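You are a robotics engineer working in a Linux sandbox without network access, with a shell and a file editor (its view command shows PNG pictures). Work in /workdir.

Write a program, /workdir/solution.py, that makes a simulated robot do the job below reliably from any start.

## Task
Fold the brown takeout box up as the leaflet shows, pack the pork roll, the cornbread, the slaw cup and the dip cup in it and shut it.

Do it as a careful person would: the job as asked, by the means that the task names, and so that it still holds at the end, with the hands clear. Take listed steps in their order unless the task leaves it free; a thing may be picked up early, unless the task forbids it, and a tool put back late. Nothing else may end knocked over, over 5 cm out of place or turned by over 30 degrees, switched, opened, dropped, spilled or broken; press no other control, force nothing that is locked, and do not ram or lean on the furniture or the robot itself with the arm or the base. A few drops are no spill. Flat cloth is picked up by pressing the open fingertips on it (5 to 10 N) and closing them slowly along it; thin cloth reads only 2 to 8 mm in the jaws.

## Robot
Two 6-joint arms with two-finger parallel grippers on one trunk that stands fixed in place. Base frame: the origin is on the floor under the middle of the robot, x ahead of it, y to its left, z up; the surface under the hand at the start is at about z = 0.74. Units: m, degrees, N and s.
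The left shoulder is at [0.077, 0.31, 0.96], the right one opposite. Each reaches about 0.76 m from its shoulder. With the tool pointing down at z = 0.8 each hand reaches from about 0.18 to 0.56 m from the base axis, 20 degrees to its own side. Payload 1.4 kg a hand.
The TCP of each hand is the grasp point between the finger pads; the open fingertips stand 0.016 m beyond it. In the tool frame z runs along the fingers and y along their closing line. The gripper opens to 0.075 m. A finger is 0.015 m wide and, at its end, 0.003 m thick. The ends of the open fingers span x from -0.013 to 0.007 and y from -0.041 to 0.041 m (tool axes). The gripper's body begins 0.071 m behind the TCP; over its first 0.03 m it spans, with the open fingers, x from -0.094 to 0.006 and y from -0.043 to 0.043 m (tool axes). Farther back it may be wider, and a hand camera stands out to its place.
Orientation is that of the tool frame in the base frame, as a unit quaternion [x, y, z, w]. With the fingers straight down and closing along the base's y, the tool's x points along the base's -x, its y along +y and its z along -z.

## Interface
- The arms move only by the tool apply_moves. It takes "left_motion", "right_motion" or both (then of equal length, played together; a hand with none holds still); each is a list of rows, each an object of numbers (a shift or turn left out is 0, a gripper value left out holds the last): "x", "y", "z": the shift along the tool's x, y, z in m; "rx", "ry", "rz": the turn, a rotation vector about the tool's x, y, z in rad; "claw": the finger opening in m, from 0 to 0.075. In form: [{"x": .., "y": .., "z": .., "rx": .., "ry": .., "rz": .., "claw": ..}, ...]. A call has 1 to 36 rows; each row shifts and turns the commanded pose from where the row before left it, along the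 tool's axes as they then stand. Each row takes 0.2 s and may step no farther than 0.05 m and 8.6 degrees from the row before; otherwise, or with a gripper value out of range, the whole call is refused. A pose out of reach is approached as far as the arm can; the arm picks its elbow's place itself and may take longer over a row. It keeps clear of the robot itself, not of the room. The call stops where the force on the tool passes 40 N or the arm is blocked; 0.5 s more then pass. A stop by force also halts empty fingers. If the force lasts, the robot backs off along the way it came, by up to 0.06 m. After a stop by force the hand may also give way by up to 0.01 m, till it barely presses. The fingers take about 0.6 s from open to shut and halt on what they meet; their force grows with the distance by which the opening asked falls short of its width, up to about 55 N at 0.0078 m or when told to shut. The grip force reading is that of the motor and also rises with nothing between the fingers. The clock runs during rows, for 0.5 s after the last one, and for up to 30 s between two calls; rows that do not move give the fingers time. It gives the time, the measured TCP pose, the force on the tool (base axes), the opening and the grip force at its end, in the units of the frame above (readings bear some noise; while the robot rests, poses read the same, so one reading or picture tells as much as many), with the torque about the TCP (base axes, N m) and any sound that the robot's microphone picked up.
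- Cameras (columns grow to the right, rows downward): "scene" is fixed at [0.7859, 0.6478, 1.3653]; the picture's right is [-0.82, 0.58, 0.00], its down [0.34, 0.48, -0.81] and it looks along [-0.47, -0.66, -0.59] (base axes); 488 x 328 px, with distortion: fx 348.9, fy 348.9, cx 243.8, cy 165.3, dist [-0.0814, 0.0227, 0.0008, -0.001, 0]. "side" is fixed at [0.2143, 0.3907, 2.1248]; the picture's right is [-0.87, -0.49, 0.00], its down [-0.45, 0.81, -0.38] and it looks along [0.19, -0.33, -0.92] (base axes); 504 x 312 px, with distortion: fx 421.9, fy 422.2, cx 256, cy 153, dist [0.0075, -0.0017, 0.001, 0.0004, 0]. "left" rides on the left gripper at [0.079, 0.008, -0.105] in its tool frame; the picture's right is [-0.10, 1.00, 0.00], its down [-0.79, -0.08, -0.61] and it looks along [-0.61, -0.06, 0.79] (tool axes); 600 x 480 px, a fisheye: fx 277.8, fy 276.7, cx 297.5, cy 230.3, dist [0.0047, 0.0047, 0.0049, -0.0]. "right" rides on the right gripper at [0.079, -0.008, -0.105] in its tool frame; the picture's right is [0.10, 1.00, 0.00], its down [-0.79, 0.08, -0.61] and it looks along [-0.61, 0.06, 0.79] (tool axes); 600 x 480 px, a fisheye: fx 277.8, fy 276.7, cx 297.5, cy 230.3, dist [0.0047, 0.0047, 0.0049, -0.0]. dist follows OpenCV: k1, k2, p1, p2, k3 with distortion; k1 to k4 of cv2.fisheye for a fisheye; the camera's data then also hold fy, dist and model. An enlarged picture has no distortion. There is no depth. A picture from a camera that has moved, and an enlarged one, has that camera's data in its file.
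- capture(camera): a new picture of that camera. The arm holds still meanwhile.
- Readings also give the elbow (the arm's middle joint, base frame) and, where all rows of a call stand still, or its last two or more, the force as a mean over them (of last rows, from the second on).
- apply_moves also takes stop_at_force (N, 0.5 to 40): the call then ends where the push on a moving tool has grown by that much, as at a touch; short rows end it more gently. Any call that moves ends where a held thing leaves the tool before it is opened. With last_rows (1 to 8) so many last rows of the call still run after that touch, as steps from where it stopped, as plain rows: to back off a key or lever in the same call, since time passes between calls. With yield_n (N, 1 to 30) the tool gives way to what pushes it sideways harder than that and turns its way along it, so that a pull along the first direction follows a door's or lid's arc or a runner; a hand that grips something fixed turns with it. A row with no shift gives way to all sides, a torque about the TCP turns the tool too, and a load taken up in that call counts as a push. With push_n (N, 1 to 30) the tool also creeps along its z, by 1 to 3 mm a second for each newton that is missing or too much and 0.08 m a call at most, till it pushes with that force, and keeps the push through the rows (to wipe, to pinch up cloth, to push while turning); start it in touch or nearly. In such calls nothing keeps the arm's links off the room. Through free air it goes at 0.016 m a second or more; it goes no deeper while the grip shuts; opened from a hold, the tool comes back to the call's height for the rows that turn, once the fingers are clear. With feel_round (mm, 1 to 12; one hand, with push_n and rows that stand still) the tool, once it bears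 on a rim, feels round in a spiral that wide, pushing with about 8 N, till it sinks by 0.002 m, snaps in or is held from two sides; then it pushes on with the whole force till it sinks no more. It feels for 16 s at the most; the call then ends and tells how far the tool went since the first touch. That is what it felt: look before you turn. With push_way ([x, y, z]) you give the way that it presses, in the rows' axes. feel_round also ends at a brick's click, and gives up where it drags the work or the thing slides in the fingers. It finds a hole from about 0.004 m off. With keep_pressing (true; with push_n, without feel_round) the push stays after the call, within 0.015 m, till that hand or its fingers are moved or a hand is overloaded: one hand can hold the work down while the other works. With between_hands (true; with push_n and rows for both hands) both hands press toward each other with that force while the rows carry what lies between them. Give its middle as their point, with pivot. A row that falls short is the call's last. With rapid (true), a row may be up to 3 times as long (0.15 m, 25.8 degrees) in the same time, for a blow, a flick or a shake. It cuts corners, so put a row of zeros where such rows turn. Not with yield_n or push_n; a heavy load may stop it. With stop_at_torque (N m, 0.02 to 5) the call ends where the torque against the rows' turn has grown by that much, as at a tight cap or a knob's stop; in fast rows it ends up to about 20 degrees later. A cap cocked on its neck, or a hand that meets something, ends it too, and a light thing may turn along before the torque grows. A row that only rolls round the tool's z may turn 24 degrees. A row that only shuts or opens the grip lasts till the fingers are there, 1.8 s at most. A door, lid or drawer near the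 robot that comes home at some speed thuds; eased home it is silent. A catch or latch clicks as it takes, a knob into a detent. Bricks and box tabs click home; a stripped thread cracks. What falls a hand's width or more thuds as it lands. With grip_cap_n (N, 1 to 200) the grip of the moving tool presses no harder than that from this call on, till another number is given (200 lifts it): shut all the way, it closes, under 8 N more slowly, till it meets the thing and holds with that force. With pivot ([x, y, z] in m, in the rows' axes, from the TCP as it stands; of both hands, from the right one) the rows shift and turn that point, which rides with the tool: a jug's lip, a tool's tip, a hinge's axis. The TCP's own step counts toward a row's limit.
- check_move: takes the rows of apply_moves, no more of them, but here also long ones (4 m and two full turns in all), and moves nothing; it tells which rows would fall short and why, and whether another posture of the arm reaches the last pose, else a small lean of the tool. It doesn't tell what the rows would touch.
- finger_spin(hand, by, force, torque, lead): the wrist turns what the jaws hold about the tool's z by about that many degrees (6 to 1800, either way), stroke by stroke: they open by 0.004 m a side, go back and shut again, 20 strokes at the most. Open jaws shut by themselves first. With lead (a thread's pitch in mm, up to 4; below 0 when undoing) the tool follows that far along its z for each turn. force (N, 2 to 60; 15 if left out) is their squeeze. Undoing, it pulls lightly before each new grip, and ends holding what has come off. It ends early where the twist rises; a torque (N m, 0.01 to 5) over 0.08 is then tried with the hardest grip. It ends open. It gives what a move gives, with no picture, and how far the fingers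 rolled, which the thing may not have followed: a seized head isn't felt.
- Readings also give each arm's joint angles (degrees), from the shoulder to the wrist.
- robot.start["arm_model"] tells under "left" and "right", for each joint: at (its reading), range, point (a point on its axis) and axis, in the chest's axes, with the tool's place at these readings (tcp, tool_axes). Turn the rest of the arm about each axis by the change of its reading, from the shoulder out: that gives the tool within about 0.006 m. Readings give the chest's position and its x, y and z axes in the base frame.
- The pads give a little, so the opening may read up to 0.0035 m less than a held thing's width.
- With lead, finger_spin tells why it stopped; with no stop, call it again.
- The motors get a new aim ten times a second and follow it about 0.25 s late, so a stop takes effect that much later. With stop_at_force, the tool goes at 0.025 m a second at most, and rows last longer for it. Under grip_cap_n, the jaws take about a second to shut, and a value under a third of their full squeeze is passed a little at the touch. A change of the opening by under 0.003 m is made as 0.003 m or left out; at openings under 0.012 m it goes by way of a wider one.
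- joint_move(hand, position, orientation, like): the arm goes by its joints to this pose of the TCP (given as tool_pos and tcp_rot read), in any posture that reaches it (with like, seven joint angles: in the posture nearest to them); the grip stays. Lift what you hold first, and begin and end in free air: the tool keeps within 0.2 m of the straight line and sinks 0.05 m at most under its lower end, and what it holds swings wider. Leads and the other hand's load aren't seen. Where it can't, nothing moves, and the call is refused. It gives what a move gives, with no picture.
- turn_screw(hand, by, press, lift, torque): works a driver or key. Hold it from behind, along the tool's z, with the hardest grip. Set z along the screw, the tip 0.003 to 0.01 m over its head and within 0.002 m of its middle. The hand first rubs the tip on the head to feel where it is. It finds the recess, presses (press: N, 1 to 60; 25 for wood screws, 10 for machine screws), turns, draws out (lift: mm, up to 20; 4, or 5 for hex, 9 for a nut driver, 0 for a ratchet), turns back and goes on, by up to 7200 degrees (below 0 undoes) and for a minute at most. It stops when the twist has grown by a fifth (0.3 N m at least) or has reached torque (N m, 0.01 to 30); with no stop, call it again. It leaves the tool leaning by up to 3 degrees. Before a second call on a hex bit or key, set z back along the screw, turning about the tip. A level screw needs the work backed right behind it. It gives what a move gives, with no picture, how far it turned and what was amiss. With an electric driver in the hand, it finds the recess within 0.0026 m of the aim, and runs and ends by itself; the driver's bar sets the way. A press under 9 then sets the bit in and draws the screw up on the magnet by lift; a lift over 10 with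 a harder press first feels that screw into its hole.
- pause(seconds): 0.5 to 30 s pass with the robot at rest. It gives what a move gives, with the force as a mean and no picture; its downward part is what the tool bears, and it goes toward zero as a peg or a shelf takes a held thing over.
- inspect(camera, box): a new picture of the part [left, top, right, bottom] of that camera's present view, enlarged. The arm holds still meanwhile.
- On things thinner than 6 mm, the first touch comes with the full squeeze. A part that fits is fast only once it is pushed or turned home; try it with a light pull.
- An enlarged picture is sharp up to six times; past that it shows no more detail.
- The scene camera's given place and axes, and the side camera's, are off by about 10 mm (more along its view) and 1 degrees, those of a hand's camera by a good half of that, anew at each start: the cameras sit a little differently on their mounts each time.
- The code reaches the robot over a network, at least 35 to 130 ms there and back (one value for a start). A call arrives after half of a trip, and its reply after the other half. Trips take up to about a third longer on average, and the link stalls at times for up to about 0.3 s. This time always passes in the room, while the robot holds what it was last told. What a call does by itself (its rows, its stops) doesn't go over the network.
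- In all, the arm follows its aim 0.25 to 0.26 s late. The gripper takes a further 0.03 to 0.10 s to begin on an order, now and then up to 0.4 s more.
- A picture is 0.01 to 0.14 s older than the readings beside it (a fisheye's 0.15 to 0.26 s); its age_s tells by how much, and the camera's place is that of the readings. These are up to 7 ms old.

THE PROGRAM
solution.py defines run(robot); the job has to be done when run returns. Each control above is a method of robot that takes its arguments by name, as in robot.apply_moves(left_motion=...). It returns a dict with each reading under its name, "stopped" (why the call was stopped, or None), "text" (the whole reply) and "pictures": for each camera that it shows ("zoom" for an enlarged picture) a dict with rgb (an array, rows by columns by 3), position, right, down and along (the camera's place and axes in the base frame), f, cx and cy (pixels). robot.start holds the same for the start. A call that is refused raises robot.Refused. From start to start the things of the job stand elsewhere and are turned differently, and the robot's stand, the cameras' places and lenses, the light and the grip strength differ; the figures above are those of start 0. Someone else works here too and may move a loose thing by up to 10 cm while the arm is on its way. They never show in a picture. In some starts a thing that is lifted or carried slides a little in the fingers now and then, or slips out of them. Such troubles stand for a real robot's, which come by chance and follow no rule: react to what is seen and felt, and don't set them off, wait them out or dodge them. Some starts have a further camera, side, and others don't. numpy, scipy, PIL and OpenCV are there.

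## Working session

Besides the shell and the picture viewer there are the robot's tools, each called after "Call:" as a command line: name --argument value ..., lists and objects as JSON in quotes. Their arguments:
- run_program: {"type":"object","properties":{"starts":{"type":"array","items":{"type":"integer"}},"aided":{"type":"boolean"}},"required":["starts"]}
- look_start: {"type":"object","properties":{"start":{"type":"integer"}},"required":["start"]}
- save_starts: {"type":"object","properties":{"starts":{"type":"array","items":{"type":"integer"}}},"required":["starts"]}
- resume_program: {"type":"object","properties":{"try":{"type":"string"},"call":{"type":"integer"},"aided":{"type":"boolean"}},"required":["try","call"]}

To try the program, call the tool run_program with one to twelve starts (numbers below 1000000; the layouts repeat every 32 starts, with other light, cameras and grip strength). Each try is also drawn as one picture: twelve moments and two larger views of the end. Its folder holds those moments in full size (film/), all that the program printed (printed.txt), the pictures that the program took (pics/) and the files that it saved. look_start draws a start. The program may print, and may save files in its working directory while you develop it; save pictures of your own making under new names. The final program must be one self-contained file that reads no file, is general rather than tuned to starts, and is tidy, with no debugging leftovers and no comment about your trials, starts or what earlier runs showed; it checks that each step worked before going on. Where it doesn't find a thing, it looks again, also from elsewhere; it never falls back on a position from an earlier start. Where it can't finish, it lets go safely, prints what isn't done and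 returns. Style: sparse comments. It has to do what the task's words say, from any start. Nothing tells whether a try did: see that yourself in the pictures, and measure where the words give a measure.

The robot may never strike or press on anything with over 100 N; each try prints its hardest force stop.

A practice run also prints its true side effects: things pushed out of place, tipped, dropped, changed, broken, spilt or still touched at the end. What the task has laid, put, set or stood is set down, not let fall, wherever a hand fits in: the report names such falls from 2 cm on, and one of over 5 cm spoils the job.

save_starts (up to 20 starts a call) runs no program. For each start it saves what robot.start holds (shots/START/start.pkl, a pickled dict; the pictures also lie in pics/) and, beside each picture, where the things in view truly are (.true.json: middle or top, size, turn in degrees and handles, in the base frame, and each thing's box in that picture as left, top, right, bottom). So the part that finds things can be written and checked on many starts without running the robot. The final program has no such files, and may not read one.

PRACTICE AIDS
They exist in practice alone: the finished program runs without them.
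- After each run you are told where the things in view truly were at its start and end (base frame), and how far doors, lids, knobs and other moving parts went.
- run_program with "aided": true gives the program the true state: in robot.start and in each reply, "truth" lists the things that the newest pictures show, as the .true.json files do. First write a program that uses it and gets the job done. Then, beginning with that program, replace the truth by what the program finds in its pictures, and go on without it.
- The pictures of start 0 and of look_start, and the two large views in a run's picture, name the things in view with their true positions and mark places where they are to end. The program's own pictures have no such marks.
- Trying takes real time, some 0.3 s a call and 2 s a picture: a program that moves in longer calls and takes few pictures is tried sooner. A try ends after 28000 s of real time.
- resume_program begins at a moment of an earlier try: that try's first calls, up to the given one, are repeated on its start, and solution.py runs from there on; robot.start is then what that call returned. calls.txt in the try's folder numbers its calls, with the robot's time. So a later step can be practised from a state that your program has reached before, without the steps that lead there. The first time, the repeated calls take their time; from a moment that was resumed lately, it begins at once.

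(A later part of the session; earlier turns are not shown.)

```bash
cd /workdir && sed -n 405,505p runs/098_start45/log.txt | cut -c1-190; echo; sed -n 386,445p runs/098_start48/log.txt | cut -c1-190
```

```text
 LOOK 732 True err [-0.3 0.7 -0.1] front=48/47 inner=13/14 near=91/91 nbe=92/91 nfe=90/90 far=92/? fbe=89/90 ffe=89/88 
== top (try 2) call 732 t 1063 cpu 241 [339.9 -213.7 171.8]
 pair 0.96 top left z [-0.3 0. -1. ] x [1. -0. -0.3] pin [0. 60.] [0. -0.5 -0.9]
 glance right 73 0.92 77 [-0.7 -1.6 0.1]
 pin right [-1. -0.7 -1.1]
 glance left 144 0.94 144 [-0.4 -4.3 0.5]
 744 inner 61 2 14 err [-2 5 3] pin [0 -1] <345 -216 172> front=60 top=5 inner=9 near=91 nfe=90 far=92 ffe=89
 745 inner 75 4 15 err [-2 4 3] pin [0 -1] <345 -216 172> front=75 top=5 inner=9 near=91 nfe=90 far=92 ffe=89
 746 inner 90 6 16 err [-2 6 2] pin [0 -1] <345 -216 172> front=90 top=6 inner=9 near=91 nfe=90 far=92 ffe=90
 747 inner 90 54 0 err [-1 3 3] pin [0 -2] <345 -216 172> front=91 top=25 inner=21 near=91 nfe=94 far=91 ffe=93
 748 inner 90 72 0 err [0 4 2] pin [0 -2] <345 -216 172> front=91 top=43 inner=21 near=91 nfe=94 far=91 ffe=94
 749 inner 90 90 0 err [1 -4 -9] pin [0 0] <345 -216 172> front=88 top=97 inner=19 near=91 nfe=90 far=91 ffe=90
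 750 inner 90 90 0 err [1 -3 -8] pin [0 0] <345 -216 172> front=88 top=97 inner=19 near=91 nfe=90 far=91 ffe=90
 751 inner 90 84 0 err [-1 12 5] pin [0 -2] <345 -216 172> front=88 top=72 inner=12 near=91 nfe=90 far=91 ffe=90
 752 inner 90 84 0 err [-3 7 3] pin [0 -2] <345 -216 172> front=84 top=77 inner=12 near=91 nfe=90 far=91 ffe=89
 753 inner 90 90 14 err [-2 -8 5] pin [0 0] <345 -216 172> front=74 top=91 inner=17 near=91 nfe=90 far=91 ffe=89
 754 inner 90 90 14 err [1 -6 4] pin [0 0] <345 -216 172> front=74 top=90 inner=18 near=91 nfe=90 far=91 ffe=89
 755 inner 90 90 14 err [1 -5 4] pin [0 0] <345 -216 172> front=74 top=90 inner=19 near=91 nfe=90 far=91 ffe=89
 756 inner 90 90 14 err [1 -5 3] pin [0 1] <345 -216 172> front=74 top=88 inner=20 near=91 nfe=90 far=91 ffe=89
 757 inner 90 90 33 err [1 -4 14] pin [0 1] <345 -216 172> front=75 top=85 inner=26 near=91 nfe=92 far=91 ffe=90
 758 inner 90 90 33 err [1 -1 7] pin [0 1] <345 -216 172> front=80 top=67 inner=54 near=92 nfe=96 far=92 ffe=94
 759 inner 90 90 33 err [1 0 6] pin [0 0] <345 -216 172> front=81 top=67 inner=55 near=92 nfe=96 far=91 ffe=89
 760 inner 90 90 33 err [1 0 5] pin [0 1] <345 -216 172> front=81 top=66 inner=57 near=92 nfe=95 far=91 ffe=89
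 761 inner 90 90 47 err [0 4 10] pin [0 1] <345 -216 172> front=84 top=52 inner=79 near=92 nfe=94 far=91 ffe=89
 !! 762 apply_moves stopped in row 1 (left hand): the force on the tool passed its limit at 40 N (the readings are from after the stop); the commanded pose is now the measured one
PRINT Trouble at the step "top": the left arm was held up (stopped in row 1 (left hand): the force on the tool passed its limit at 40 N (the readings are from after the stop); the commanded 
 !! 763 joint_move 
 !! 764 joint_move 
 fit 0.96 666
 LOOK 773 True err [-0.1 1.1 -0. ] front=53/48 inner=82/85 near=91/91 nbe=92/91 nfe=90/89 far=91/? fbe=89/90 ffe=89/88 
 FOOD 777 cornbread err [1.2 -0.5 -0.1] 0.79 222 
 FOOD 777 slaw cup err [-0.8 1.8 0. ] 0.82 105 
 FOOD 777 dip cup err [-0.5 0.5 0. ] 0.82 146 
 FOOD 777 pork roll err [-0.2 -1.8 -0.6] 0.86 199 
== top (try 2) call 777 t 1111 cpu 251 [335.1 -226.3 171.8]
 try top [430. -90. 180.1] cost 2.25 merit 0.94
 haul 1.00 right 1 [335.1 -226.3 171.8] [430. -90. 180.1]
 glance right 90 0.92 89 [1.8 1.1 -0.1]
 wall near 2.5 20.3 <335 -229 172> front=48 top=48 inner=36 near=91 nbe=91 nfe=89 far=91 fbe=90 ffe=88
 left [1.2 0.8 0. ] <435 -92 180 t1> front=48 top=48 inner=36 near=90 nbe=91 nfe=89 far=91 fbe=90 ffe=88
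 fit 0.96 641
 LOOK 796 True err [-2.6 0.1 -0.1] front=51/48 top=41/? inner=42/44 near=88/90 nbe=92/91 nfe=90/89 far=92/? fbe=89/90 ffe=89/? 
== top (try 3) call 796 t 1145 cpu 259 [427.5 -90.3 179.7]
 pair 0.94 top left z [-0.1 0. -1. ] x [1. 0. -0.1] pin [-0. 60.] [0.1 -0.5 -0.9]
 glance right 64 0.90 63 [-1.8 -2.5 -0.2]
 pin right [0.7 -2.7 -1.5]
 glance left 103 0.95 95 [-2. -5.7 0.5]
 808 front 63 err [-3 2 2] pin [0 -1] <435 -92 180> front=58
 809 front 76 err [-3 8 5] pin [1 -3] <435 -92 180> front=75
 810 front 90 err [-3 7 5] pin [1 -3] <435 -92 180> front=87
 811 inner 90 -7 0 err [2 -5 -4] pin [1 -3] <435 -92 180> front=74 top=48 inner=36 near=90 nfe=90 far=91 ffe=89
 812 inner 90 -7 0 err [2 6 1] pin [1 -4] <435 -92 180> front=67 top=51 inner=36 near=90 nfe=90 far=91 ffe=89
 813 inner 90 32 0 err [1 -3 -1] pin [1 -3] <435 -92 180> front=64 top=52 inner=36 near=90 nfe=90 far=91 ffe=88
 814 inner 90 32 0 err [0 1 0] pin [1 -3] <435 -92 180> front=63 top=53 inner=37 near=90 nfe=90 far=91 ffe=88
 815 inner 90 60 0 err [2 2 -4] pin [1 -4] <435 -92 180> front=68 top=59 inner=41 near=90 nfe=90 far=91 ffe=89
 816 inner 90 90 14 err [2 -15 5] pin [0 0] <435 -92 180> front=68 top=68 inner=49 near=90 nfe=90 far=91 ffe=89
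 817 inner 90 90 14 err [2 -14 5] pin [0 0] <435 -92 180> front=68 top=68 inner=49 near=90 nfe=90 far=91 ffe=89
 818 inner 90 90 14 err [2 -13 5] pin [0 0] <435 -92 180> front=69 top=66 inner=51 near=90 nfe=90 far=91 ffe=90
 819 inner 90 90 14 err [2 -13 4] pin [0 0] <435 -92 180> front=69 top=65 inner=52 near=90 nfe=91 far=91 ffe=90
 820 inner 90 90 33 err [2 -11 15] pin [0 0] <435 -92 180> front=70 top=60 inner=57 near=91 nfe=93 far=91 ffe=92
 821 inner 90 90 33 err [2 -11 13] pin [0 0] <435 -92 180> front=71 top=58 inner=60 near=91 nfe=95 far=91 ffe=95
 822 inner 90 90 33 err [2 -9 12] pin [0 0] <435 -92 180> front=74 top=57 inner=62 near=92 nfe=98 far=92 ffe=99
 823 inner 90 90 33 err [2 -8 12] pin [0 0] <435 -92 180> front=74 top=57 inner=62 near=92 nfe=99 far=92 ffe=99
 824 inner 90 90 47 err [2 -7 22] pin [0 0] <435 -92 180> front=75 top=57 inner=62 near=92 nfe=99 far=92 ffe=99
 825 inner 90 90 47 err [2 -6 22] pin [0 0] <435 -92 180> front=76 top=57 inner=62 near=92 nfe=99 far=92 ffe=99
 826 inner 90 90 47 err [2 -6 22] pin [0 0] <435 -92 180> front=76 top=57 inner=62 near=92 nfe=100 far=92 ffe=100
 827 inner 90 90 47 err [1 -5 21] pin [0 0] <435 -92 180> front=77 top=57 inner=62 near=92 nfe=100 far=92 ffe=100
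 828 inner 90 90 54 err [1 -5 30] pin [0 0] <435 -92 180> front=78 top=57 inner=62 near=92 nfe=100 far=92 ffe=100
 829 inner 90 90 54 err [1 -4 29] pin [0 0] <435 -92 180> front=79 top=57 inner=62 near=92 nfe=101 far=92 ffe=101
 830 inner 90 90 54 err [1 -3 28] pin [0 0] <435 -93 180> front=80 top=57 inner=62 near=92 nfe=101 far=92 ffe=101
 831 inner 90 90 54 err [1 -2 29] pin [0 0] <435 -93 180> front=81 top=57 inner=62 near=92 nfe=102 far=92 ffe=102
 clamp 14 32.5 9.2 [0.7 9. 32.8] 0 <435 -93 180> front=82 top=50 inner=70
 clamp 20 30.0 16.5 [0.6 9. 32.7] 0 <435 -93 180> front=83 top=47 inner=75
 clamp 32 21.8 26.8 [0.6 9. 32.7] 0 <435 -93 180> front=88 top=20 inner=106
 clamp 50 14.8 48.1 [0.4 7.9 32.6] 0 <435 -93 180> front=91 top=-1 inner=135
 push 0.91 8.7 44.4 [3.5 -4.1 22.8] 0 <435 -93 180> front=91 top=34 inner=132 near=92 nbe=91 nfe=90 far=92 fbe=90 ffe=90
 eased 15.100000000000001 [-0.6 -0.5 17.6] <435 -93 180> front=89 top=53 inner=114
 clamp 10 8.4 28.0 [-0.5 -2.4 11.8] 0 <435 -93 180> front=90 top=58 inner=122
 push 0.92 8.4 27.9 [-0.5 -2.9 6.6] 0 <435 -93 180> front=90 top=60 inner=120 near=91 nbe=91 nfe=90 far=92 fbe=90 ffe=90
 eased 14.8 [-0.9 1.7 9.3] <435 -93 180> front=90 top=54 inner=116
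 clamp 7 9.5 5.4 [-0.4 0.1 8.6] 0 <435 -93 180> front=90 top=58 inner=120
 push 0.91 8.4 36.7 [2.9 -3.1 -14.1] 0 <435 -93 180> front=90 top=61 inner=119 near=91 nbe=91 nfe=90 far=92 fbe=90 ffe=90
 eased 15.4 [1.3 2. -2.3] <435 -93 180> front=90 top=54 inner=118
 clamp 12 8.7 22.3 [1.3 -0.6 -0. ] 0 <435 -93 180> front=90 top=58 inner=121
 push 0.92 8.7 23.0 [1.1 -0.9 -5.5] 0 <435 -93 180> front=90 top=60 inner=120 near=91 nbe=91 nfe=90 far=92 fbe=90 ffe=90
 eased 14.8 [-1. 2.2 0.3] <435 -93 180> front=90 top=56 inner=116
 clamp 17 8.4 32.3 [-0. 0.4 -0.1] 0 <435 -93 180> front=90 top=58 inner=121
 push 0.92 8.4 31.8 [1. -1.3 -4.7] 0 <435 -93 180> front=90 top=59 inner=120 near=91 nbe=91 nfe=90 far=92 fbe=90 ffe=90
 eased 14.8 [0.1 2.2 1.3] <435 -93 180> front=90 top=54 inner=117
 clamp 5 9.799999999999999 4.9 [0.2 0.2 1.3] 0 <435 -93 180> front=90 top=58 inner=120
 push 0.92 8.4 34.9 [2.9 -3.2 -13.3] 0 <435 -93 180> front=90 top=60 inner=119 near=91 nbe=91 nfe=90 far=92 fbe=90 ffe=90
 eased 14.8 [0.9 1.1 -1.9] <435 -93 180 t1> front=90 top=55 inner=118
 clamp 9 9.0 13.2 [1.5 -0.6 -2. ] 0 <435 -93 180 t1> front=90 top=59 inner=120
 push 0.92 9.0 13.1 [1.7 -1.5 -9.8] 0 <435 -93 180> front=90 top=61 inner=119 near=91 nbe=91 nfe=90 far=92 fbe=90 ffe=90
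 eased 15.100000000000001 [0.4 2.3 -6.5] <435 -93 180> front=90 top=56 inner=116
 !! 864 apply_moves stopped in row 7 (left hand): the held thing left the tool; the commanded pose is now the measured one
 !! 867 joint_move 
 fit 0.23 643
 fit 0.35 539
 LOOK 873 False err [14.4 -109.9 -0.1] front=90/5 inner=179/123 lid=0/13 flap=0/2 near=88/90 nbe=92/90 nfe=90/87 far=92/91 fbe=89/? ffe=90/88 WRONG ['front', 'inner', 'lid']
PRINT Trouble at the step "top": the box is not to be made out

 left [-1. 1.6 -1. ] <399 47 135> front=46 top=10 inner=10 near=88 nbe=86 nfe=87 far=92 fbe=85 ffe=88
 fit 0.94 698
 LOOK 659 True err [-0.5 0.6 0.9] front=48/? inner=18/20 near=87/88 nbe=85/? nfe=90/87 far=87/87 fbe=85/85 ffe=89/? 
== top (try 2) call 659 t 943 cpu 176 [410.8 48.6 135.2]
 pair 0.95 top left z [-0.5 -0. -0.8] x [0.8 -0. -0.5] pin [-0. 60.] [-0. -0.3 -0.9]
 glance right 94 0.92 99 [-1.3 -0.9 1.5]
 pin right [0.4 0.5 -2. ]
 glance left 104 0.98 104 [-4.9 -4.8 1.4]
 671 inner 60 2 19 err [2 5 -3] pin [-1 0] <399 47 135> front=59 top=11 inner=10 near=88 nfe=87 far=87 ffe=88
 672 inner 75 4 20 err [2 2 -3] pin [0 -1] <399 47 135> front=72 top=11 inner=10 near=87 nfe=88 far=87 ffe=88
 673 inner 90 6 21 err [2 3 -2] pin [-1 -1] <399 47 135> front=89 top=11 inner=10 near=87 nfe=90 far=87 ffe=90
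 674 inner 90 54 0 err [4 -1 0] pin [-1 -2] <399 47 135> front=90 top=26 inner=17 near=87 nfe=90 far=87 ffe=90
 675 inner 90 72 0 err [4 -1 3] pin [-1 -2] <399 47 135> front=90 top=38 inner=20 near=87 nfe=90 far=87 ffe=90
 676 inner 90 72 0 err [4 3 -6] pin [-1 -2] <399 47 135> front=90 top=70 inner=20 near=88 nfe=90 far=88 ffe=90
 677 inner 90 90 0 err [3 -3 -4] pin [0 0] <399 47 135> front=90 top=89 inner=19 near=89 nfe=90 far=89 ffe=90
 678 inner 90 84 0 err [-3 13 -2] pin [-1 -2] <399 47 135> front=90 top=75 inner=14 near=89 nfe=90 far=89 ffe=90
 679 inner 90 84 0 err [-3 10 0] pin [-1 -2] <399 47 135> front=90 top=71 inner=14 near=89 nfe=90 far=88 ffe=90
 680 inner 90 84 0 err [-3 5 2] pin [-1 -2] <399 47 135> front=86 top=71 inner=14 near=89 nfe=89 far=87 ffe=89
 681 inner 90 90 14 err [-4 -8 4] pin [0 0] <399 47 135> front=77 top=88 inner=21 near=90 nfe=89 far=90 ffe=89
 682 inner 90 90 14 err [-4 -6 4] pin [0 0] <399 47 135> front=77 top=88 inner=21 near=90 nfe=89 far=90 ffe=89
 683 inner 90 90 14 err [-3 -6 5] pin [0 0] <399 47 135> front=77 top=88 inner=21 near=90 nfe=89 far=90 ffe=89
 684 inner 90 90 14 err [-3 -6 4] pin [0 0] <399 47 135> front=77 top=87 inner=23 near=90 nfe=89 far=90 ffe=89
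 685 inner 90 90 33 err [-2 -5 11] pin [0 0] <399 47 135> front=81 top=60 inner=65 near=90 nfe=90 far=90 ffe=90
 !! 686 apply_moves stopped in row 2 (left hand): the force on the tool passed its limit at 40 N (the readings are from after the stop); the commanded pose is now the measured one
PRINT Trouble at the step "top": the left arm was held up (stopped in row 2 (left hand): the force on the tool passed its limit at 40 N (the readings are from after the stop); the commanded 
 !! 687 joint_move 
 !! 688 joint_move 
 fit 0.88 672
 LOOK 697 True err [-0. 0.7 0.7] front=53/52 inner=80/80 near=89/89 nbe=85/86 nfe=90/87 far=87/? fbe=85/85 ffe=89/? 
 FOOD 701 cornbread err [-0.3 -1.3 -0.1] 0.77 317 
 FOOD 701 slaw cup err [-0.7 -1.8 0. ] 0.77 221 
 FOOD 701 dip cup err [-1.3 -0.7 0. ] 0.85 280 
 FOOD 701 pork roll err [-1.2 -0.4 -0.1] 0.87 365 
== top (try 2) call 701 t 989 cpu 189 [390.3 42.7 138. ]
 try top [410. 50. 138.] cost 10.23 merit 0.94
 haul 1.00 left 1 [390.3 42.7 138. ] [410. 50. 138.]
 glance left 117 0.97 105 [2. 0.4 1.3]
 wall near 2.4 21.4 <378 42 138> front=52 top=48 inner=32 near=89 nbe=86 nfe=87 far=87 fbe=85 ffe=88
 left [-0.4 0.6 -0.6] <396 49 138> front=51 top=48 inner=31 near=89 nbe=86 nfe=87 far=87 fbe=85 ffe=88
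 fit 0.95 698
 LOOK 717 True err [0.4 2.1 0.1] front=52/51 top=40/? inner=40/40 near=89/89 nbe=85/86 nfe=90/87 far=87/? fbe=85/85 ffe=89/? 
== top (try 3) call 717 t 1019 cpu 193 [408.7 52.1 137.5]
 pair 0.93 top left z [-0.4 0. -0.9] x [0.9 0. -0.4] pin [0. 60.] [-0. -0.3 -0.9]
 glance right 89 0.95 87 [-0.3 0.5 1.7]
 pin right [1.2 -2.5 -1.6]
 glance left 107 0.99 96 [-2.9 0.7 0.3]
 729 front 63 err [6 5 -8] pin [0 0] <395 49 138> front=62
 730 front 77 err [6 5 -4] pin [-1 -1] <395 49 138> front=76
 731 front 90 err [6 4 -3] pin [-1 -1] <396 48 137> front=88
 732 inner 90 -7 0 err [-4 1 2] pin [0 -1] <396 48 137> front=69 top=49 inner=31 near=88 nfe=88 far=87 ffe=89
 733 inner 90 32 0 err [-8 -2 5] pin [0 -1] <396 48 137> front=64 top=50 inner=31 near=88 nfe=87 far=87 ffe=89
 734 inner 90 60 0 err [-4 6 -2] pin [0 -1] <396 48 137> front=71 top=60 inner=36 near=88 nfe=88 far=87 ffe=89
 735 inner 90 90 0 err [3 -4 -2] pin [0 0] <396 48 137> front=66 top=69 inner=46 near=90 nfe=88 far=90 ffe=88
 736 inner 90 90 14 err [3 -11 6] pin [0 0] <396 48 137> front=66 top=70 inner=46 near=90 nfe=90 far=90 ffe=90
 737 inner 90 90 14 err [2 -10 6] pin [0 0] <396 48 137> front=67 top=67 inner=50 near=90 nfe=90 far=90 ffe=90
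 738 inner 90 90 14 err [3 -9 6] pin [0 0] <396 48 137> front=67 top=65 inner=52 near=90 nfe=90 far=90 ffe=90
 739 inner 90 90 14 err [2 -9 6] pin [0 0] <396 48 137> front=68 top=64 inner=54 near=90 nfe=90 far=90 ffe=91
 740 inner 90 90 33 err [4 -7 14] pin [0 0] <396 48 137> front=69 top=58 inner=60 near=90 nfe=92 far=90 ffe=93
 !! 741 apply_moves stopped in row 2 (left hand): the force on the tool passed its limit at 40 N (the readings are from after the stop); the commanded pose is now the measured one
PRINT Trouble at the step "top": the left arm was held up (stopped in row 2 (left hand): the force on the tool passed its limit at 40 N (the readings are from after the stop); the commanded 
```

```bash
cd /workdir && sed -n 376,452p runs/098_start57/log.txt | cut -c1-190; for s in 32 35 47; do echo == $s; n=$(grep -n "pair.* top" runs/098_start$s/log.txt | head -1 | cut -d: -f1); sed -n "$n,$((n+32))p" runs/098_start$s/log.txt | cut -c1-150; done
```

```text
 fit 0.95 725
 LOOK 624 True err [-0.8 1.6 0. ] front=42/? inner=30/? near=87/? nbe=87/87 nfe=93/92 far=89/89 fbe=87/87 ffe=91/? 
== top (try 2) call 624 t 874 cpu 231 [342.4 -110.2 158.4]
 pair 0.96 top left z [-0.5 -0. -0.8] x [0.8 -0. -0.5] pin [0. 60.] [-0. -0.5 -0.9]
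 glance right 86 0.94 89 [-0.4 -0.3 0.1]
 pin right [1.7 -1.6 -1.7]
 glance left 107 0.98 88 [0.5 3.2 1.2]
 636 inner 57 2 31 err [0 2 -1] pin [0 0] <348 -109 159> front=59 top=7 inner=18 near=87 nfe=92 far=89 ffe=90
 637 inner 73 4 32 err [0 1 -2] pin [0 -1] <348 -109 159> front=76 top=7 inner=18 near=87 nfe=92 far=89 ffe=90
 638 inner 90 6 33 err [2 0 1] pin [0 -1] <348 -109 159> front=90 top=9 inner=18 near=87 nfe=92 far=89 ffe=90
 639 inner 90 54 0 err [2 0 1] pin [1 -2] <348 -110 159> front=91 top=24 inner=33 near=87 nfe=102 far=88 ffe=102
 640 inner 90 72 0 err [3 1 -2] pin [1 -2] <348 -110 159> front=91 top=49 inner=36 near=87 nfe=103 far=88 ffe=102
 641 inner 90 90 0 err [4 -5 0] pin [0 0] <348 -110 159> front=91 top=66 inner=33 near=87 nfe=99 far=88 ffe=99
 642 inner 90 84 0 err [-4 15 3] pin [0 -1] <348 -110 159> front=91 top=58 inner=28 near=87 nfe=96 far=88 ffe=96
 643 inner 90 84 0 err [-6 14 3] pin [0 -1] <348 -110 159> front=91 top=58 inner=28 near=87 nfe=94 far=88 ffe=94
 644 inner 90 84 0 err [-6 10 6] pin [0 -1] <348 -110 159> front=87 top=56 inner=28 near=87 nfe=92 far=88 ffe=90
 645 inner 90 90 14 err [-3 -9 3] pin [-1 1] <348 -110 159> front=72 top=77 inner=36 near=90 nfe=90 far=90 ffe=90
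 646 inner 90 90 14 err [-2 -6 3] pin [-1 0] <348 -110 159> front=72 top=77 inner=36 near=90 nfe=90 far=90 ffe=90
 647 inner 90 90 14 err [-1 -5 3] pin [-1 0] <348 -110 159> front=72 top=76 inner=38 near=90 nfe=90 far=90 ffe=90
 648 inner 90 90 14 err [-2 -4 2] pin [0 0] <348 -110 159> front=73 top=75 inner=40 near=90 nfe=91 far=90 ffe=91
 649 inner 90 90 33 err [0 -1 5] pin [0 0] <348 -110 159> front=81 top=56 inner=70 near=92 nfe=94 far=92 ffe=94
 650 inner 90 90 33 err [0 4 -4] pin [0 0] <348 -110 159> front=84 top=45 inner=87 near=92 nfe=94 far=89 ffe=90
 651 inner 90 90 47 err [12 -7 -22] pin [0 0] <348 -109 159> front=88 top=70 inner=89 near=90 nfe=90 far=89 ffe=90
 652 inner 90 90 47 err [17 -6 -17] pin [0 0] <346 -105 160> front=88 top=68 inner=85 near=90 nfe=90 far=89 ffe=89
 653 inner 90 90 47 err [16 -4 -13] pin [1 0] <346 -105 160> front=87 top=65 inner=84 near=90 nfe=89 far=89 ffe=89
 654 inner 90 90 47 err [15 -4 -12] pin [0 0] <346 -105 160 t1> front=87 top=65 inner=84 near=90 nfe=89 far=89 ffe=89
 655 inner 90 90 54 err [8 -5 -5] pin [-1 1] <349 -107 158> front=88 top=65 inner=84 near=88 nfe=89 far=89 ffe=90
 clamp 14 12.6 6.3 [5.3 -2.2 -8.5] 0 <350 -108 158> front=90 top=70 inner=106
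 clamp 20 8.7 27.9 [5.2 -3.9 -8. ] 0 <350 -108 158> front=90 top=70 inner=110
 push 0.60 8.7 27.1 [5.4 -0.5 -12.3] 0 <349 -108 158> front=90 top=69 inner=111 near=88 nbe=87 nfe=90 far=89 fbe=87 ffe=90
 eased 15.0 [0.6 0.7 -6.4] <349 -108 158 t1> front=90 top=68 inner=106
 clamp 10 8.6 32.9 [1.8 -1.1 -6.8] 0 <349 -108 158> front=90 top=69 inner=111
 push 0.60 8.6 33.5 [6.8 1. -12.1] 0 <347 -108 159> front=90 top=69 inner=111 near=88 nbe=87 nfe=90 far=89 fbe=87 ffe=90
 eased 14.9 [1.7 2.1 -5.3] <347 -108 159 t1> front=90 top=68 inner=106
 clamp 7 9.1 9.2 [2. -0.2 -5.5] 0 <347 -107 159 t1> front=90 top=70 inner=110
 push 0.61 9.2 10.0 [8.7 0.9 -11.8] 0 <345 -106 159> front=90 top=70 inner=110 near=88 nbe=87 nfe=90 far=88 fbe=87 ffe=90
 eased 15.4 [4.6 2.3 -5.1] <345 -106 159 t1> front=90 top=67 inner=106
 clamp 12 9.2 9.6 [4.4 -0.4 -4.9] 0 <345 -106 159 t1> front=90 top=68 inner=112
 push 0.61 9.2 10.0 [8.8 1.4 -11.5] 0 <342 -105 160> front=90 top=68 inner=112 near=88 nbe=87 nfe=90 far=88 fbe=87 ffe=90
 eased 15.299999999999999 [3.6 1.7 -5.4] <343 -105 160> front=90 top=66 inner=108
 clamp 17 8.8 28.0 [3.1 -0.4 -5. ] 0 <343 -105 160 t1> front=90 top=67 inner=113
 push 0.61 8.8 27.9 [6.8 1.1 -10.6] 0 <342 -104 160> front=90 top=68 inner=112 near=88 nbe=87 nfe=90 far=88 fbe=87 ffe=90
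 eased 15.0 [1.6 2.2 -4.8] <342 -104 160 t1> front=90 top=66 inner=107
 clamp 5 9.2 9.0 [1.6 -0.5 -4.7] 0 <342 -104 160> front=90 top=68 inner=112
 push 0.62 9.299999999999999 6.3 [7. 1.4 -10.3] 0 <341 -103 160> front=90 top=68 inner=112 near=88 nbe=87 nfe=90 far=88 fbe=87 ffe=90
 eased 13.299999999999999 [2.1 1.6 -4.4] <341 -103 160> front=90 top=66 inner=109
 clamp 9 8.8 32.4 [1.8 0.1 -4.3] 0 <341 -103 160> front=90 top=67 inner=113
 push 0.62 8.7 31.7 [5.4 1.4 -8.9] 0 <341 -103 160> front=90 top=67 inner=113 near=88 nbe=87 nfe=90 far=88 fbe=87 ffe=90
 eased 14.9 [0.6 2.3 -3.4] <341 -103 160> front=90 top=66 inner=108
 fit 0.95 663
 LOOK 693 True err [-0.1 1.5 0.9] front=55/? inner=109/108 near=87/? nbe=87/87 nfe=90/89 far=88/? fbe=87/87 ffe=90/? 
== top (try 2) call 693 t 983 cpu 238 [335.2 -104.3 160.3]
 try top [390. -30. 134.4] cost 2.45 merit 0.95
 haul 1.00 right 1 [335.2 -104.3 160.3] [390. -30. 134.4]
 glance right 119 0.98 113 [-0.9 0.4 -0.4]
 wall far 2.4 23.4 <340 -103 161> front=52 top=41 inner=67 near=87 nbe=87 nfe=89 far=88 fbe=87 ffe=89
 left [-0. 0.4 -0.1] <396 -29 135> front=51 top=41 inner=67 near=87 nbe=87 nfe=89 far=88 fbe=87 ffe=89
 fit 0.91 733
 LOOK 710 True err [0.9 1.3 0.5] front=50/? top=54/? inner=54/? near=88/87 nbe=87/87 nfe=90/89 far=88/88 fbe=87/87 ffe=90/? 
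== top (try 3) call 710 t 1010 cpu 242 [391.1 -30.5 134.9]
 pair 0.95 top left z [-0.4 0. -0.9] x [0.9 -0. -0.4] pin [-0. 60.] [0.4 -0.3 -0.9]
 glance right 106 0.90 88 [0.9 -0.4 0.9]
 pin right [1.3 -1.6 -1.1]
 glance left 140 0.98 123 [-1.7 -0.2 1. ]
 723 front 62 err [6 5 -7] pin [0 -1] <396 -29 135> front=61
 724 front 76 err [4 4 -6] pin [1 -1] <396 -29 135> front=75
 725 front 90 err [4 3 -4] pin [1 -1] <396 -29 135> front=88
 726 inner 90 -7 0 err [-3 -1 2] pin [0 -1] <396 -29 135> front=52 top=41 inner=67 near=87 nfe=89 far=88 ffe=89
 727 inner 90 32 0 err [-3 5 3] pin [0 -1] <396 -29 135> front=52 top=41 inner=67 near=87 nfe=89 far=88 ffe=89
 728 inner 90 60 0 err [2 6 -4] pin [1 -1] <396 -29 135> front=54 top=44 inner=72 near=87 nfe=89 far=88 ffe=89
 729 inner 90 90 33 err [4 -6 18] pin [0 0] <396 -29 135> front=56 top=45 inner=76 near=90 nfe=94 far=90 ffe=94
 730 inner 90 90 33 err [4 -5 16] pin [0 0] <396 -29 135> front=56 top=44 inner=77 near=90 nfe=94 far=90 ffe=94
 731 inner 90 90 33 err [6 -4 11] pin [0 0] <396 -29 135> front=57 top=42 inner=79 near=90 nfe=96 far=90 ffe=95
 732 inner 90 90 33 err [5 -4 11] pin [0 0] <396 -30 135> front=58 top=40 inner=81 near=90 nfe=98 far=90 ffe=97
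 !! 733 apply_moves stopped in row 2 (left hand): the arm was blocked (hand on something outside); the commanded pose is now the measured one
PRINT Trouble at the step "top": the left arm was held up (stopped in row 2 (left hand): the arm was blocked (hand on something outside); the commanded pose is now the measured one)
 !! 734 joint_move 
== 32
 pair 0.96 top left z [-0.3 -0. -1. ] x [1. -0. -0.3] pin [-0. 60.] [-0. -0.5 -0.9]
 glance right 63 0.97 63 [2.2 -0.5 0.5]
 pin right [1.4 -1.7 -2.7]
 glance left 163 0.96 155 [0. -1.9 1.3]
 622 inner 60 2 17 err [-1 3 3] pin [0 0] <326 -206 159> front=61 top=7 inner=9 near=90 nfe=90 far=85 ffe=88
 623 inner 75 4 18 err [-2 4 2] pin [0 0] <326 -206 159> front=77 top=7 inner=9 near=90 nfe=90 far=85 ffe=88
 624 inner 90 6 19 err [-1 3 0] pin [1 0] <326 -206 159> front=90 top=9 inner=9 near=90 nfe=90 far=85 ffe=90
 625 inner 90 54 0 err [0 2 1] pin [0 -1] <326 -206 159> front=91 top=29 inner=20 near=90 nfe=108 far=85 ffe=101
 626 inner 90 72 0 err [0 2 1] pin [0 0] <326 -207 159> front=91 top=49 inner=20 near=90 nfe=108 far=85 ffe=101
 627 inner 90 90 0 err [1 -3 -1] pin [0 1] <326 -207 159> front=91 top=71 inner=20 near=90 nfe=100 far=86 ffe=98
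 628 inner 90 84 0 err [-2 11 5] pin [0 -1] <326 -207 159> front=91 top=63 inner=16 near=90 nfe=97 far=86 ffe=95
 629 inner 90 90 14 err [-3 -3 -4] pin [0 1] <326 -207 159> front=87 top=92 inner=21 near=90 nfe=90 far=89 ffe=89
 630 inner 90 90 33 err [1 -1 -5] pin [0 1] <326 -207 159> front=88 top=97 inner=37 near=90 nfe=90 far=90 ffe=90
 631 inner 90 90 47 err [6 0 -9] pin [0 1] <326 -207 159> front=89 top=97 inner=52 near=90 nfe=90 far=90 ffe=90
 632 inner 90 90 47 err [7 -1 -9] pin [0 1] <326 -207 159> front=89 top=97 inner=52 near=90 nfe=90 far=90 ffe=90
 633 inner 90 90 47 err [6 -1 -9] pin [0 1] <326 -207 159> front=89 top=97 inner=52 near=90 nfe=90 far=90 ffe=90
 634 inner 90 90 47 err [5 -1 -4] pin [0 1] <326 -207 159> front=88 top=96 inner=50 near=90 nfe=90 far=90 ffe=90
 635 inner 90 90 54 err [2 0 7] pin [0 1] <326 -207 159> front=88 top=96 inner=48 near=90 nfe=90 far=90 ffe=90
 636 inner 90 90 54 err [0 0 3] pin [0 1] <326 -207 159> front=88 top=97 inner=50 near=90 nfe=90 far=90 ffe=90
 637 inner 90 90 54 err [-1 0 -2] pin [0 1] <326 -207 159> front=89 top=97 inner=53 near=90 nfe=90 far=90 ffe=90
 clamp 14 26.200000000000003 13.6 [-0.2 8.4 -9.4] 0 <326 -206 159> front=89 top=96 inner=64
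 clamp 20 25.2 15.9 [-0.9 7.8 -8.5] 0 <326 -206 159> front=89 top=93 inner=68
 clamp 32 8.5 37.9 [-0.3 0.8 -6.3] 0 <326 -207 159 t1> front=90 top=71 inner=110
 push 0.73 8.5 37.8 [5.1 -0.8 -12.8] 0 <326 -206 160> front=90 top=72 inner=108 near=90 nbe=88 nfe=90 far=89 fbe=85 ffe=90
 eased 14.6 [-1.9 -0.8 -0.8] <326 -206 160> front=90 top=76 inner=103
 clamp 10 9.2 11.4 [-1.7 -0.8 -0.8] 0 <326 -206 159> front=90 top=78 inner=103
 !! 645 apply_moves heard: click, click
 push 0.73 9.2 10.9 [2.7 -1.2 -5.8] 2 <326 -206 159> front=90 top=80 inner=100 near=90 nbe=88 nfe=90 far=89 fbe=85 ffe=90
 fit 0.95 687
 LOOK 655 True err [0.5 0.6 0.5] front=89/90 top=81/? inner=98/98 near=90/90 nbe=88/88 nfe=90/90 far=89/? fbe=85/85 ffe=90/90 
== pack (try 1) call 655 t 926 cpu 161 [314.8 -205.1 159.4]
 try pack [410. -70. 134.7] cost 3.04 merit 0.89
 haul 1.00 right 1 [314.8 -205.1 159.4] [410. -70. 134.7]
== 35
 pair 0.94 top left z [-0.4 -0. -0.9] x [0.9 0. -0.4] pin [0. 60.] [0.3 -0.6 -0.8]
 glance right 92 0.86 104 [0.8 0.5 1.5]
 pin right [-3.2 -1.8 -3.3]
 glance left 122 0.97 118 [-2.9 -1.1 1.6]
 624 inner 59 2 19 err [2 3 -2] pin [-1 -1] <377 -52 135> front=56 top=11 inner=7 near=88 nfe=89 far=87 ffe=91
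 625 inner 74 4 20 err [2 3 -2] pin [-1 -1] <377 -52 135> front=71 top=12 inner=8 near=88 nfe=89 far=87 ffe=91
 626 inner 90 6 21 err [2 3 -2] pin [-1 -1] <377 -52 135> front=88 top=12 inner=8 near=88 nfe=90 far=87 ffe=91
 627 inner 90 54 0 err [3 1 1] pin [-2 -2] <377 -52 135> front=91 top=27 inner=14 near=88 nfe=95 far=87 ffe=95
 628 inner 90 72 0 err [3 -2 5] pin [-1 -2] <377 -52 135> front=91 top=28 inner=14 near=88 nfe=95 far=87 ffe=96
 629 inner 90 72 0 err [3 5 -6] pin [-1 -2] <377 -52 135> front=91 top=71 inner=16 near=88 nfe=95 far=87 ffe=96
 630 inner 90 90 0 err [4 -3 -1] pin [-1 0] <377 -52 135> front=91 top=77 inner=16 near=88 nfe=93 far=87 ffe=96
 631 inner 90 84 0 err [-2 3 3] pin [-1 -1] <377 -52 135> front=91 top=69 inner=12 near=88 nfe=94 far=87 ffe=95
 632 inner 90 90 14 err [-2 -5 0] pin [0 0] <377 -52 135> front=90 top=91 inner=16 near=89 nfe=92 far=90 ffe=94
 633 inner 90 90 33 err [-2 -1 5] pin [0 0] <377 -52 135> front=89 top=98 inner=29 near=90 nfe=90 far=90 ffe=91
 634 inner 90 90 33 err [5 6 -18] pin [0 1] <377 -52 135> front=89 top=97 inner=47 near=90 nfe=90 far=90 ffe=90
 635 inner 90 90 33 err [10 7 -11] pin [-1 1] <377 -52 135> front=88 top=96 inner=40 near=90 nfe=90 far=90 ffe=90
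 636 inner 90 90 33 err [11 6 -9] pin [-1 1] <377 -52 135> front=88 top=95 inner=38 near=90 nfe=90 far=90 ffe=90
 637 inner 90 90 47 err [10 4 2] pin [0 0] <377 -52 135> front=88 top=96 inner=42 near=90 nfe=90 far=90 ffe=90
 638 inner 90 90 54 err [6 4 7] pin [0 0] <377 -52 135> front=88 top=97 inner=46 near=90 nfe=90 far=90 ffe=90
 639 inner 90 90 54 err [4 5 1] pin [0 1] <377 -52 135> front=89 top=97 inner=50 near=90 nfe=90 far=90 ffe=90
 clamp 14 26.4 11.2 [3. 9.4 -6.2] 0 <377 -52 135> front=89 top=96 inner=64
 clamp 20 24.8 14.9 [3.4 8.7 -6.1] 0 <377 -52 135> front=89 top=92 inner=70
 clamp 32 10.200000000000001 22.1 [3.3 4.8 -3.6] 0 <377 -52 135 t1> front=90 top=70 inner=108
 push 0.65 8.7 32.3 [5.8 2.3 -9.6] 0 <376 -51 136> front=90 top=76 inner=104 near=89 nbe=80 nfe=90 far=89 fbe=85 ffe=90
 eased 14.6 [-1.3 -1.1 1.8] <375 -52 136> front=90 top=78 inner=101
 clamp 10 9.299999999999999 10.3 [-1.2 -1.1 1.6] 0 <375 -52 136> front=90 top=80 inner=101
 !! 647 apply_moves heard: click, click
 push 0.65 9.299999999999999 9.6 [4.1 1.3 -2.6] 2 <375 -52 136> front=90 top=80 inner=100 near=89 nbe=80 nfe=90 far=89 fbe=85 ffe=90
 fit 0.95 565
 LOOK 657 True err [0.4 -0.4 -0.3] front=89/90 top=81/? inner=99/98 near=90/89 nbe=81/? nfe=90/90 far=89/89 fbe=85/85 ffe=90/? 
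== pack (try 1) call 657 t 953 cpu 150 [364.6 -51.6 135.5]
 ease pork roll 0.90
 carry 0.90 pork roll left [3.1 0. 11.4] [0.3 0. -1. ] [327.5 -89.4 135.5] -66
== 47
 pair 0.98 top left z [-0.1 0. -1. ] x [1. 0. -0.1] pin [-0. 60.] [0.3 -0.4 -0.9]
 glance right 118 0.87 129 [0.1 0.3 0.7]
 pin right [-0.8 -3.1 -1.1]
 glance left 115 0.91 119 [-0.2 0.4 0.5]
 668 inner 60 2 19 err [2 4 -5] pin [0 -1] <328 -131 142> front=61 top=12 inner=8 near=87 nfe=92 far=87 ffe=86
 669 inner 75 4 20 err [0 3 -2] pin [0 -1] <328 -131 142> front=76 top=12 inner=8 near=87 nfe=92 far=87 ffe=88
 670 inner 90 6 21 err [0 3 -1] pin [1 -2] <328 -131 142> front=90 top=14 inner=8 near=87 nfe=92 far=87 ffe=90
 671 inner 90 54 0 err [0 0 3] pin [1 -3] <328 -131 142> front=91 top=28 inner=16 near=87 nfe=94 far=86 ffe=94
 672 inner 90 72 0 err [1 2 0] pin [1 -2] <328 -131 142> front=91 top=52 inner=18 near=87 nfe=95 far=86 ffe=94
 673 inner 90 90 0 err [2 -5 -2] pin [-1 0] <328 -131 142> front=90 top=76 inner=18 near=88 nfe=94 far=88 ffe=94
 674 inner 90 84 0 err [0 8 4] pin [0 -2] <328 -131 142> front=91 top=68 inner=13 near=88 nfe=93 far=88 ffe=92
 675 inner 90 90 14 err [0 -4 -3] pin [0 0] <328 -131 142> front=89 top=94 inner=17 near=90 nfe=91 far=90 ffe=91
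 676 inner 90 90 33 err [1 -1 2] pin [0 0] <328 -131 142> front=88 top=97 inner=27 near=90 nfe=90 far=90 ffe=90
 677 inner 90 90 47 err [3 2 -7] pin [0 0] <328 -131 142> front=88 top=97 inner=47 near=90 nfe=90 far=90 ffe=90
 678 inner 90 90 54 err [2 1 0] pin [0 0] <328 -131 142> front=89 top=97 inner=50 near=90 nfe=90 far=90 ffe=90
 clamp 14 24.2 12.4 [1.3 4.3 -0.5] 0 <328 -131 142> front=89 top=96 inner=64
 clamp 20 23.400000000000002 16.5 [1.5 4.1 -0.7] 0 <328 -131 142> front=89 top=94 inner=68
 clamp 32 8.8 27.7 [1.5 0.5 0.4] 0 <328 -131 142> front=90 top=70 inner=110
 push 0.94 8.6 33.6 [2.2 -0.4 -4.5] 0 <328 -131 142> front=90 top=72 inner=108 near=88 nbe=84 nfe=90 far=89 fbe=87 ffe=90
 eased 14.6 [-2.6 0.4 5.6] <328 -131 142> front=90 top=75 inner=104
 clamp 10 9.1 20.1 [-2.5 -0.1 5.6] 0 <328 -131 142> front=90 top=76 inner=104
 push 0.93 9.1 20.7 [1.6 -0.8 0.3] 0 <328 -131 142> front=90 top=80 inner=101 near=89 nbe=84 nfe=90 far=89 fbe=87 ffe=90
 !! 687 apply_moves heard: click, click
 fit 0.95 588
 LOOK 696 True err [0.2 -0. 0.5] front=90/? top=81/? inner=100/? near=90/89 nbe=84/84 nfe=90/90 far=89/89 fbe=87/87 ffe=90/? 
== pack (try 1) call 696 t 1013 cpu 146 [326.7 -129.5 142.4]
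 try pack [410. -30. 135.1] cost 2.63 merit 1.15
 haul 1.00 left 1 [326.7 -129.5 142.4] [410. -30. 135.1]
 glance left 155 0.95 154 [2.1 -1.8 -1.8]
 wall front 8.8 35.8 <329 -130 142> front=90 top=80 inner=100 near=89 nfe=90 far=89 fbe=87 ffe=90
 left [0.7 -1.1 -2.3] <410 -31 135> front=90 top=80 inner=101 near=89 nbe=84 nfe=90 far=89 ffe=90
 fit 0.95 649
 LOOK 716 True err [-0.8 1. 0.1] front=90/90 top=81/? inner=101/98 near=90/89 nbe=84/? nfe=90/90 far=89/? fbe=87/87 ffe=90/? 
```

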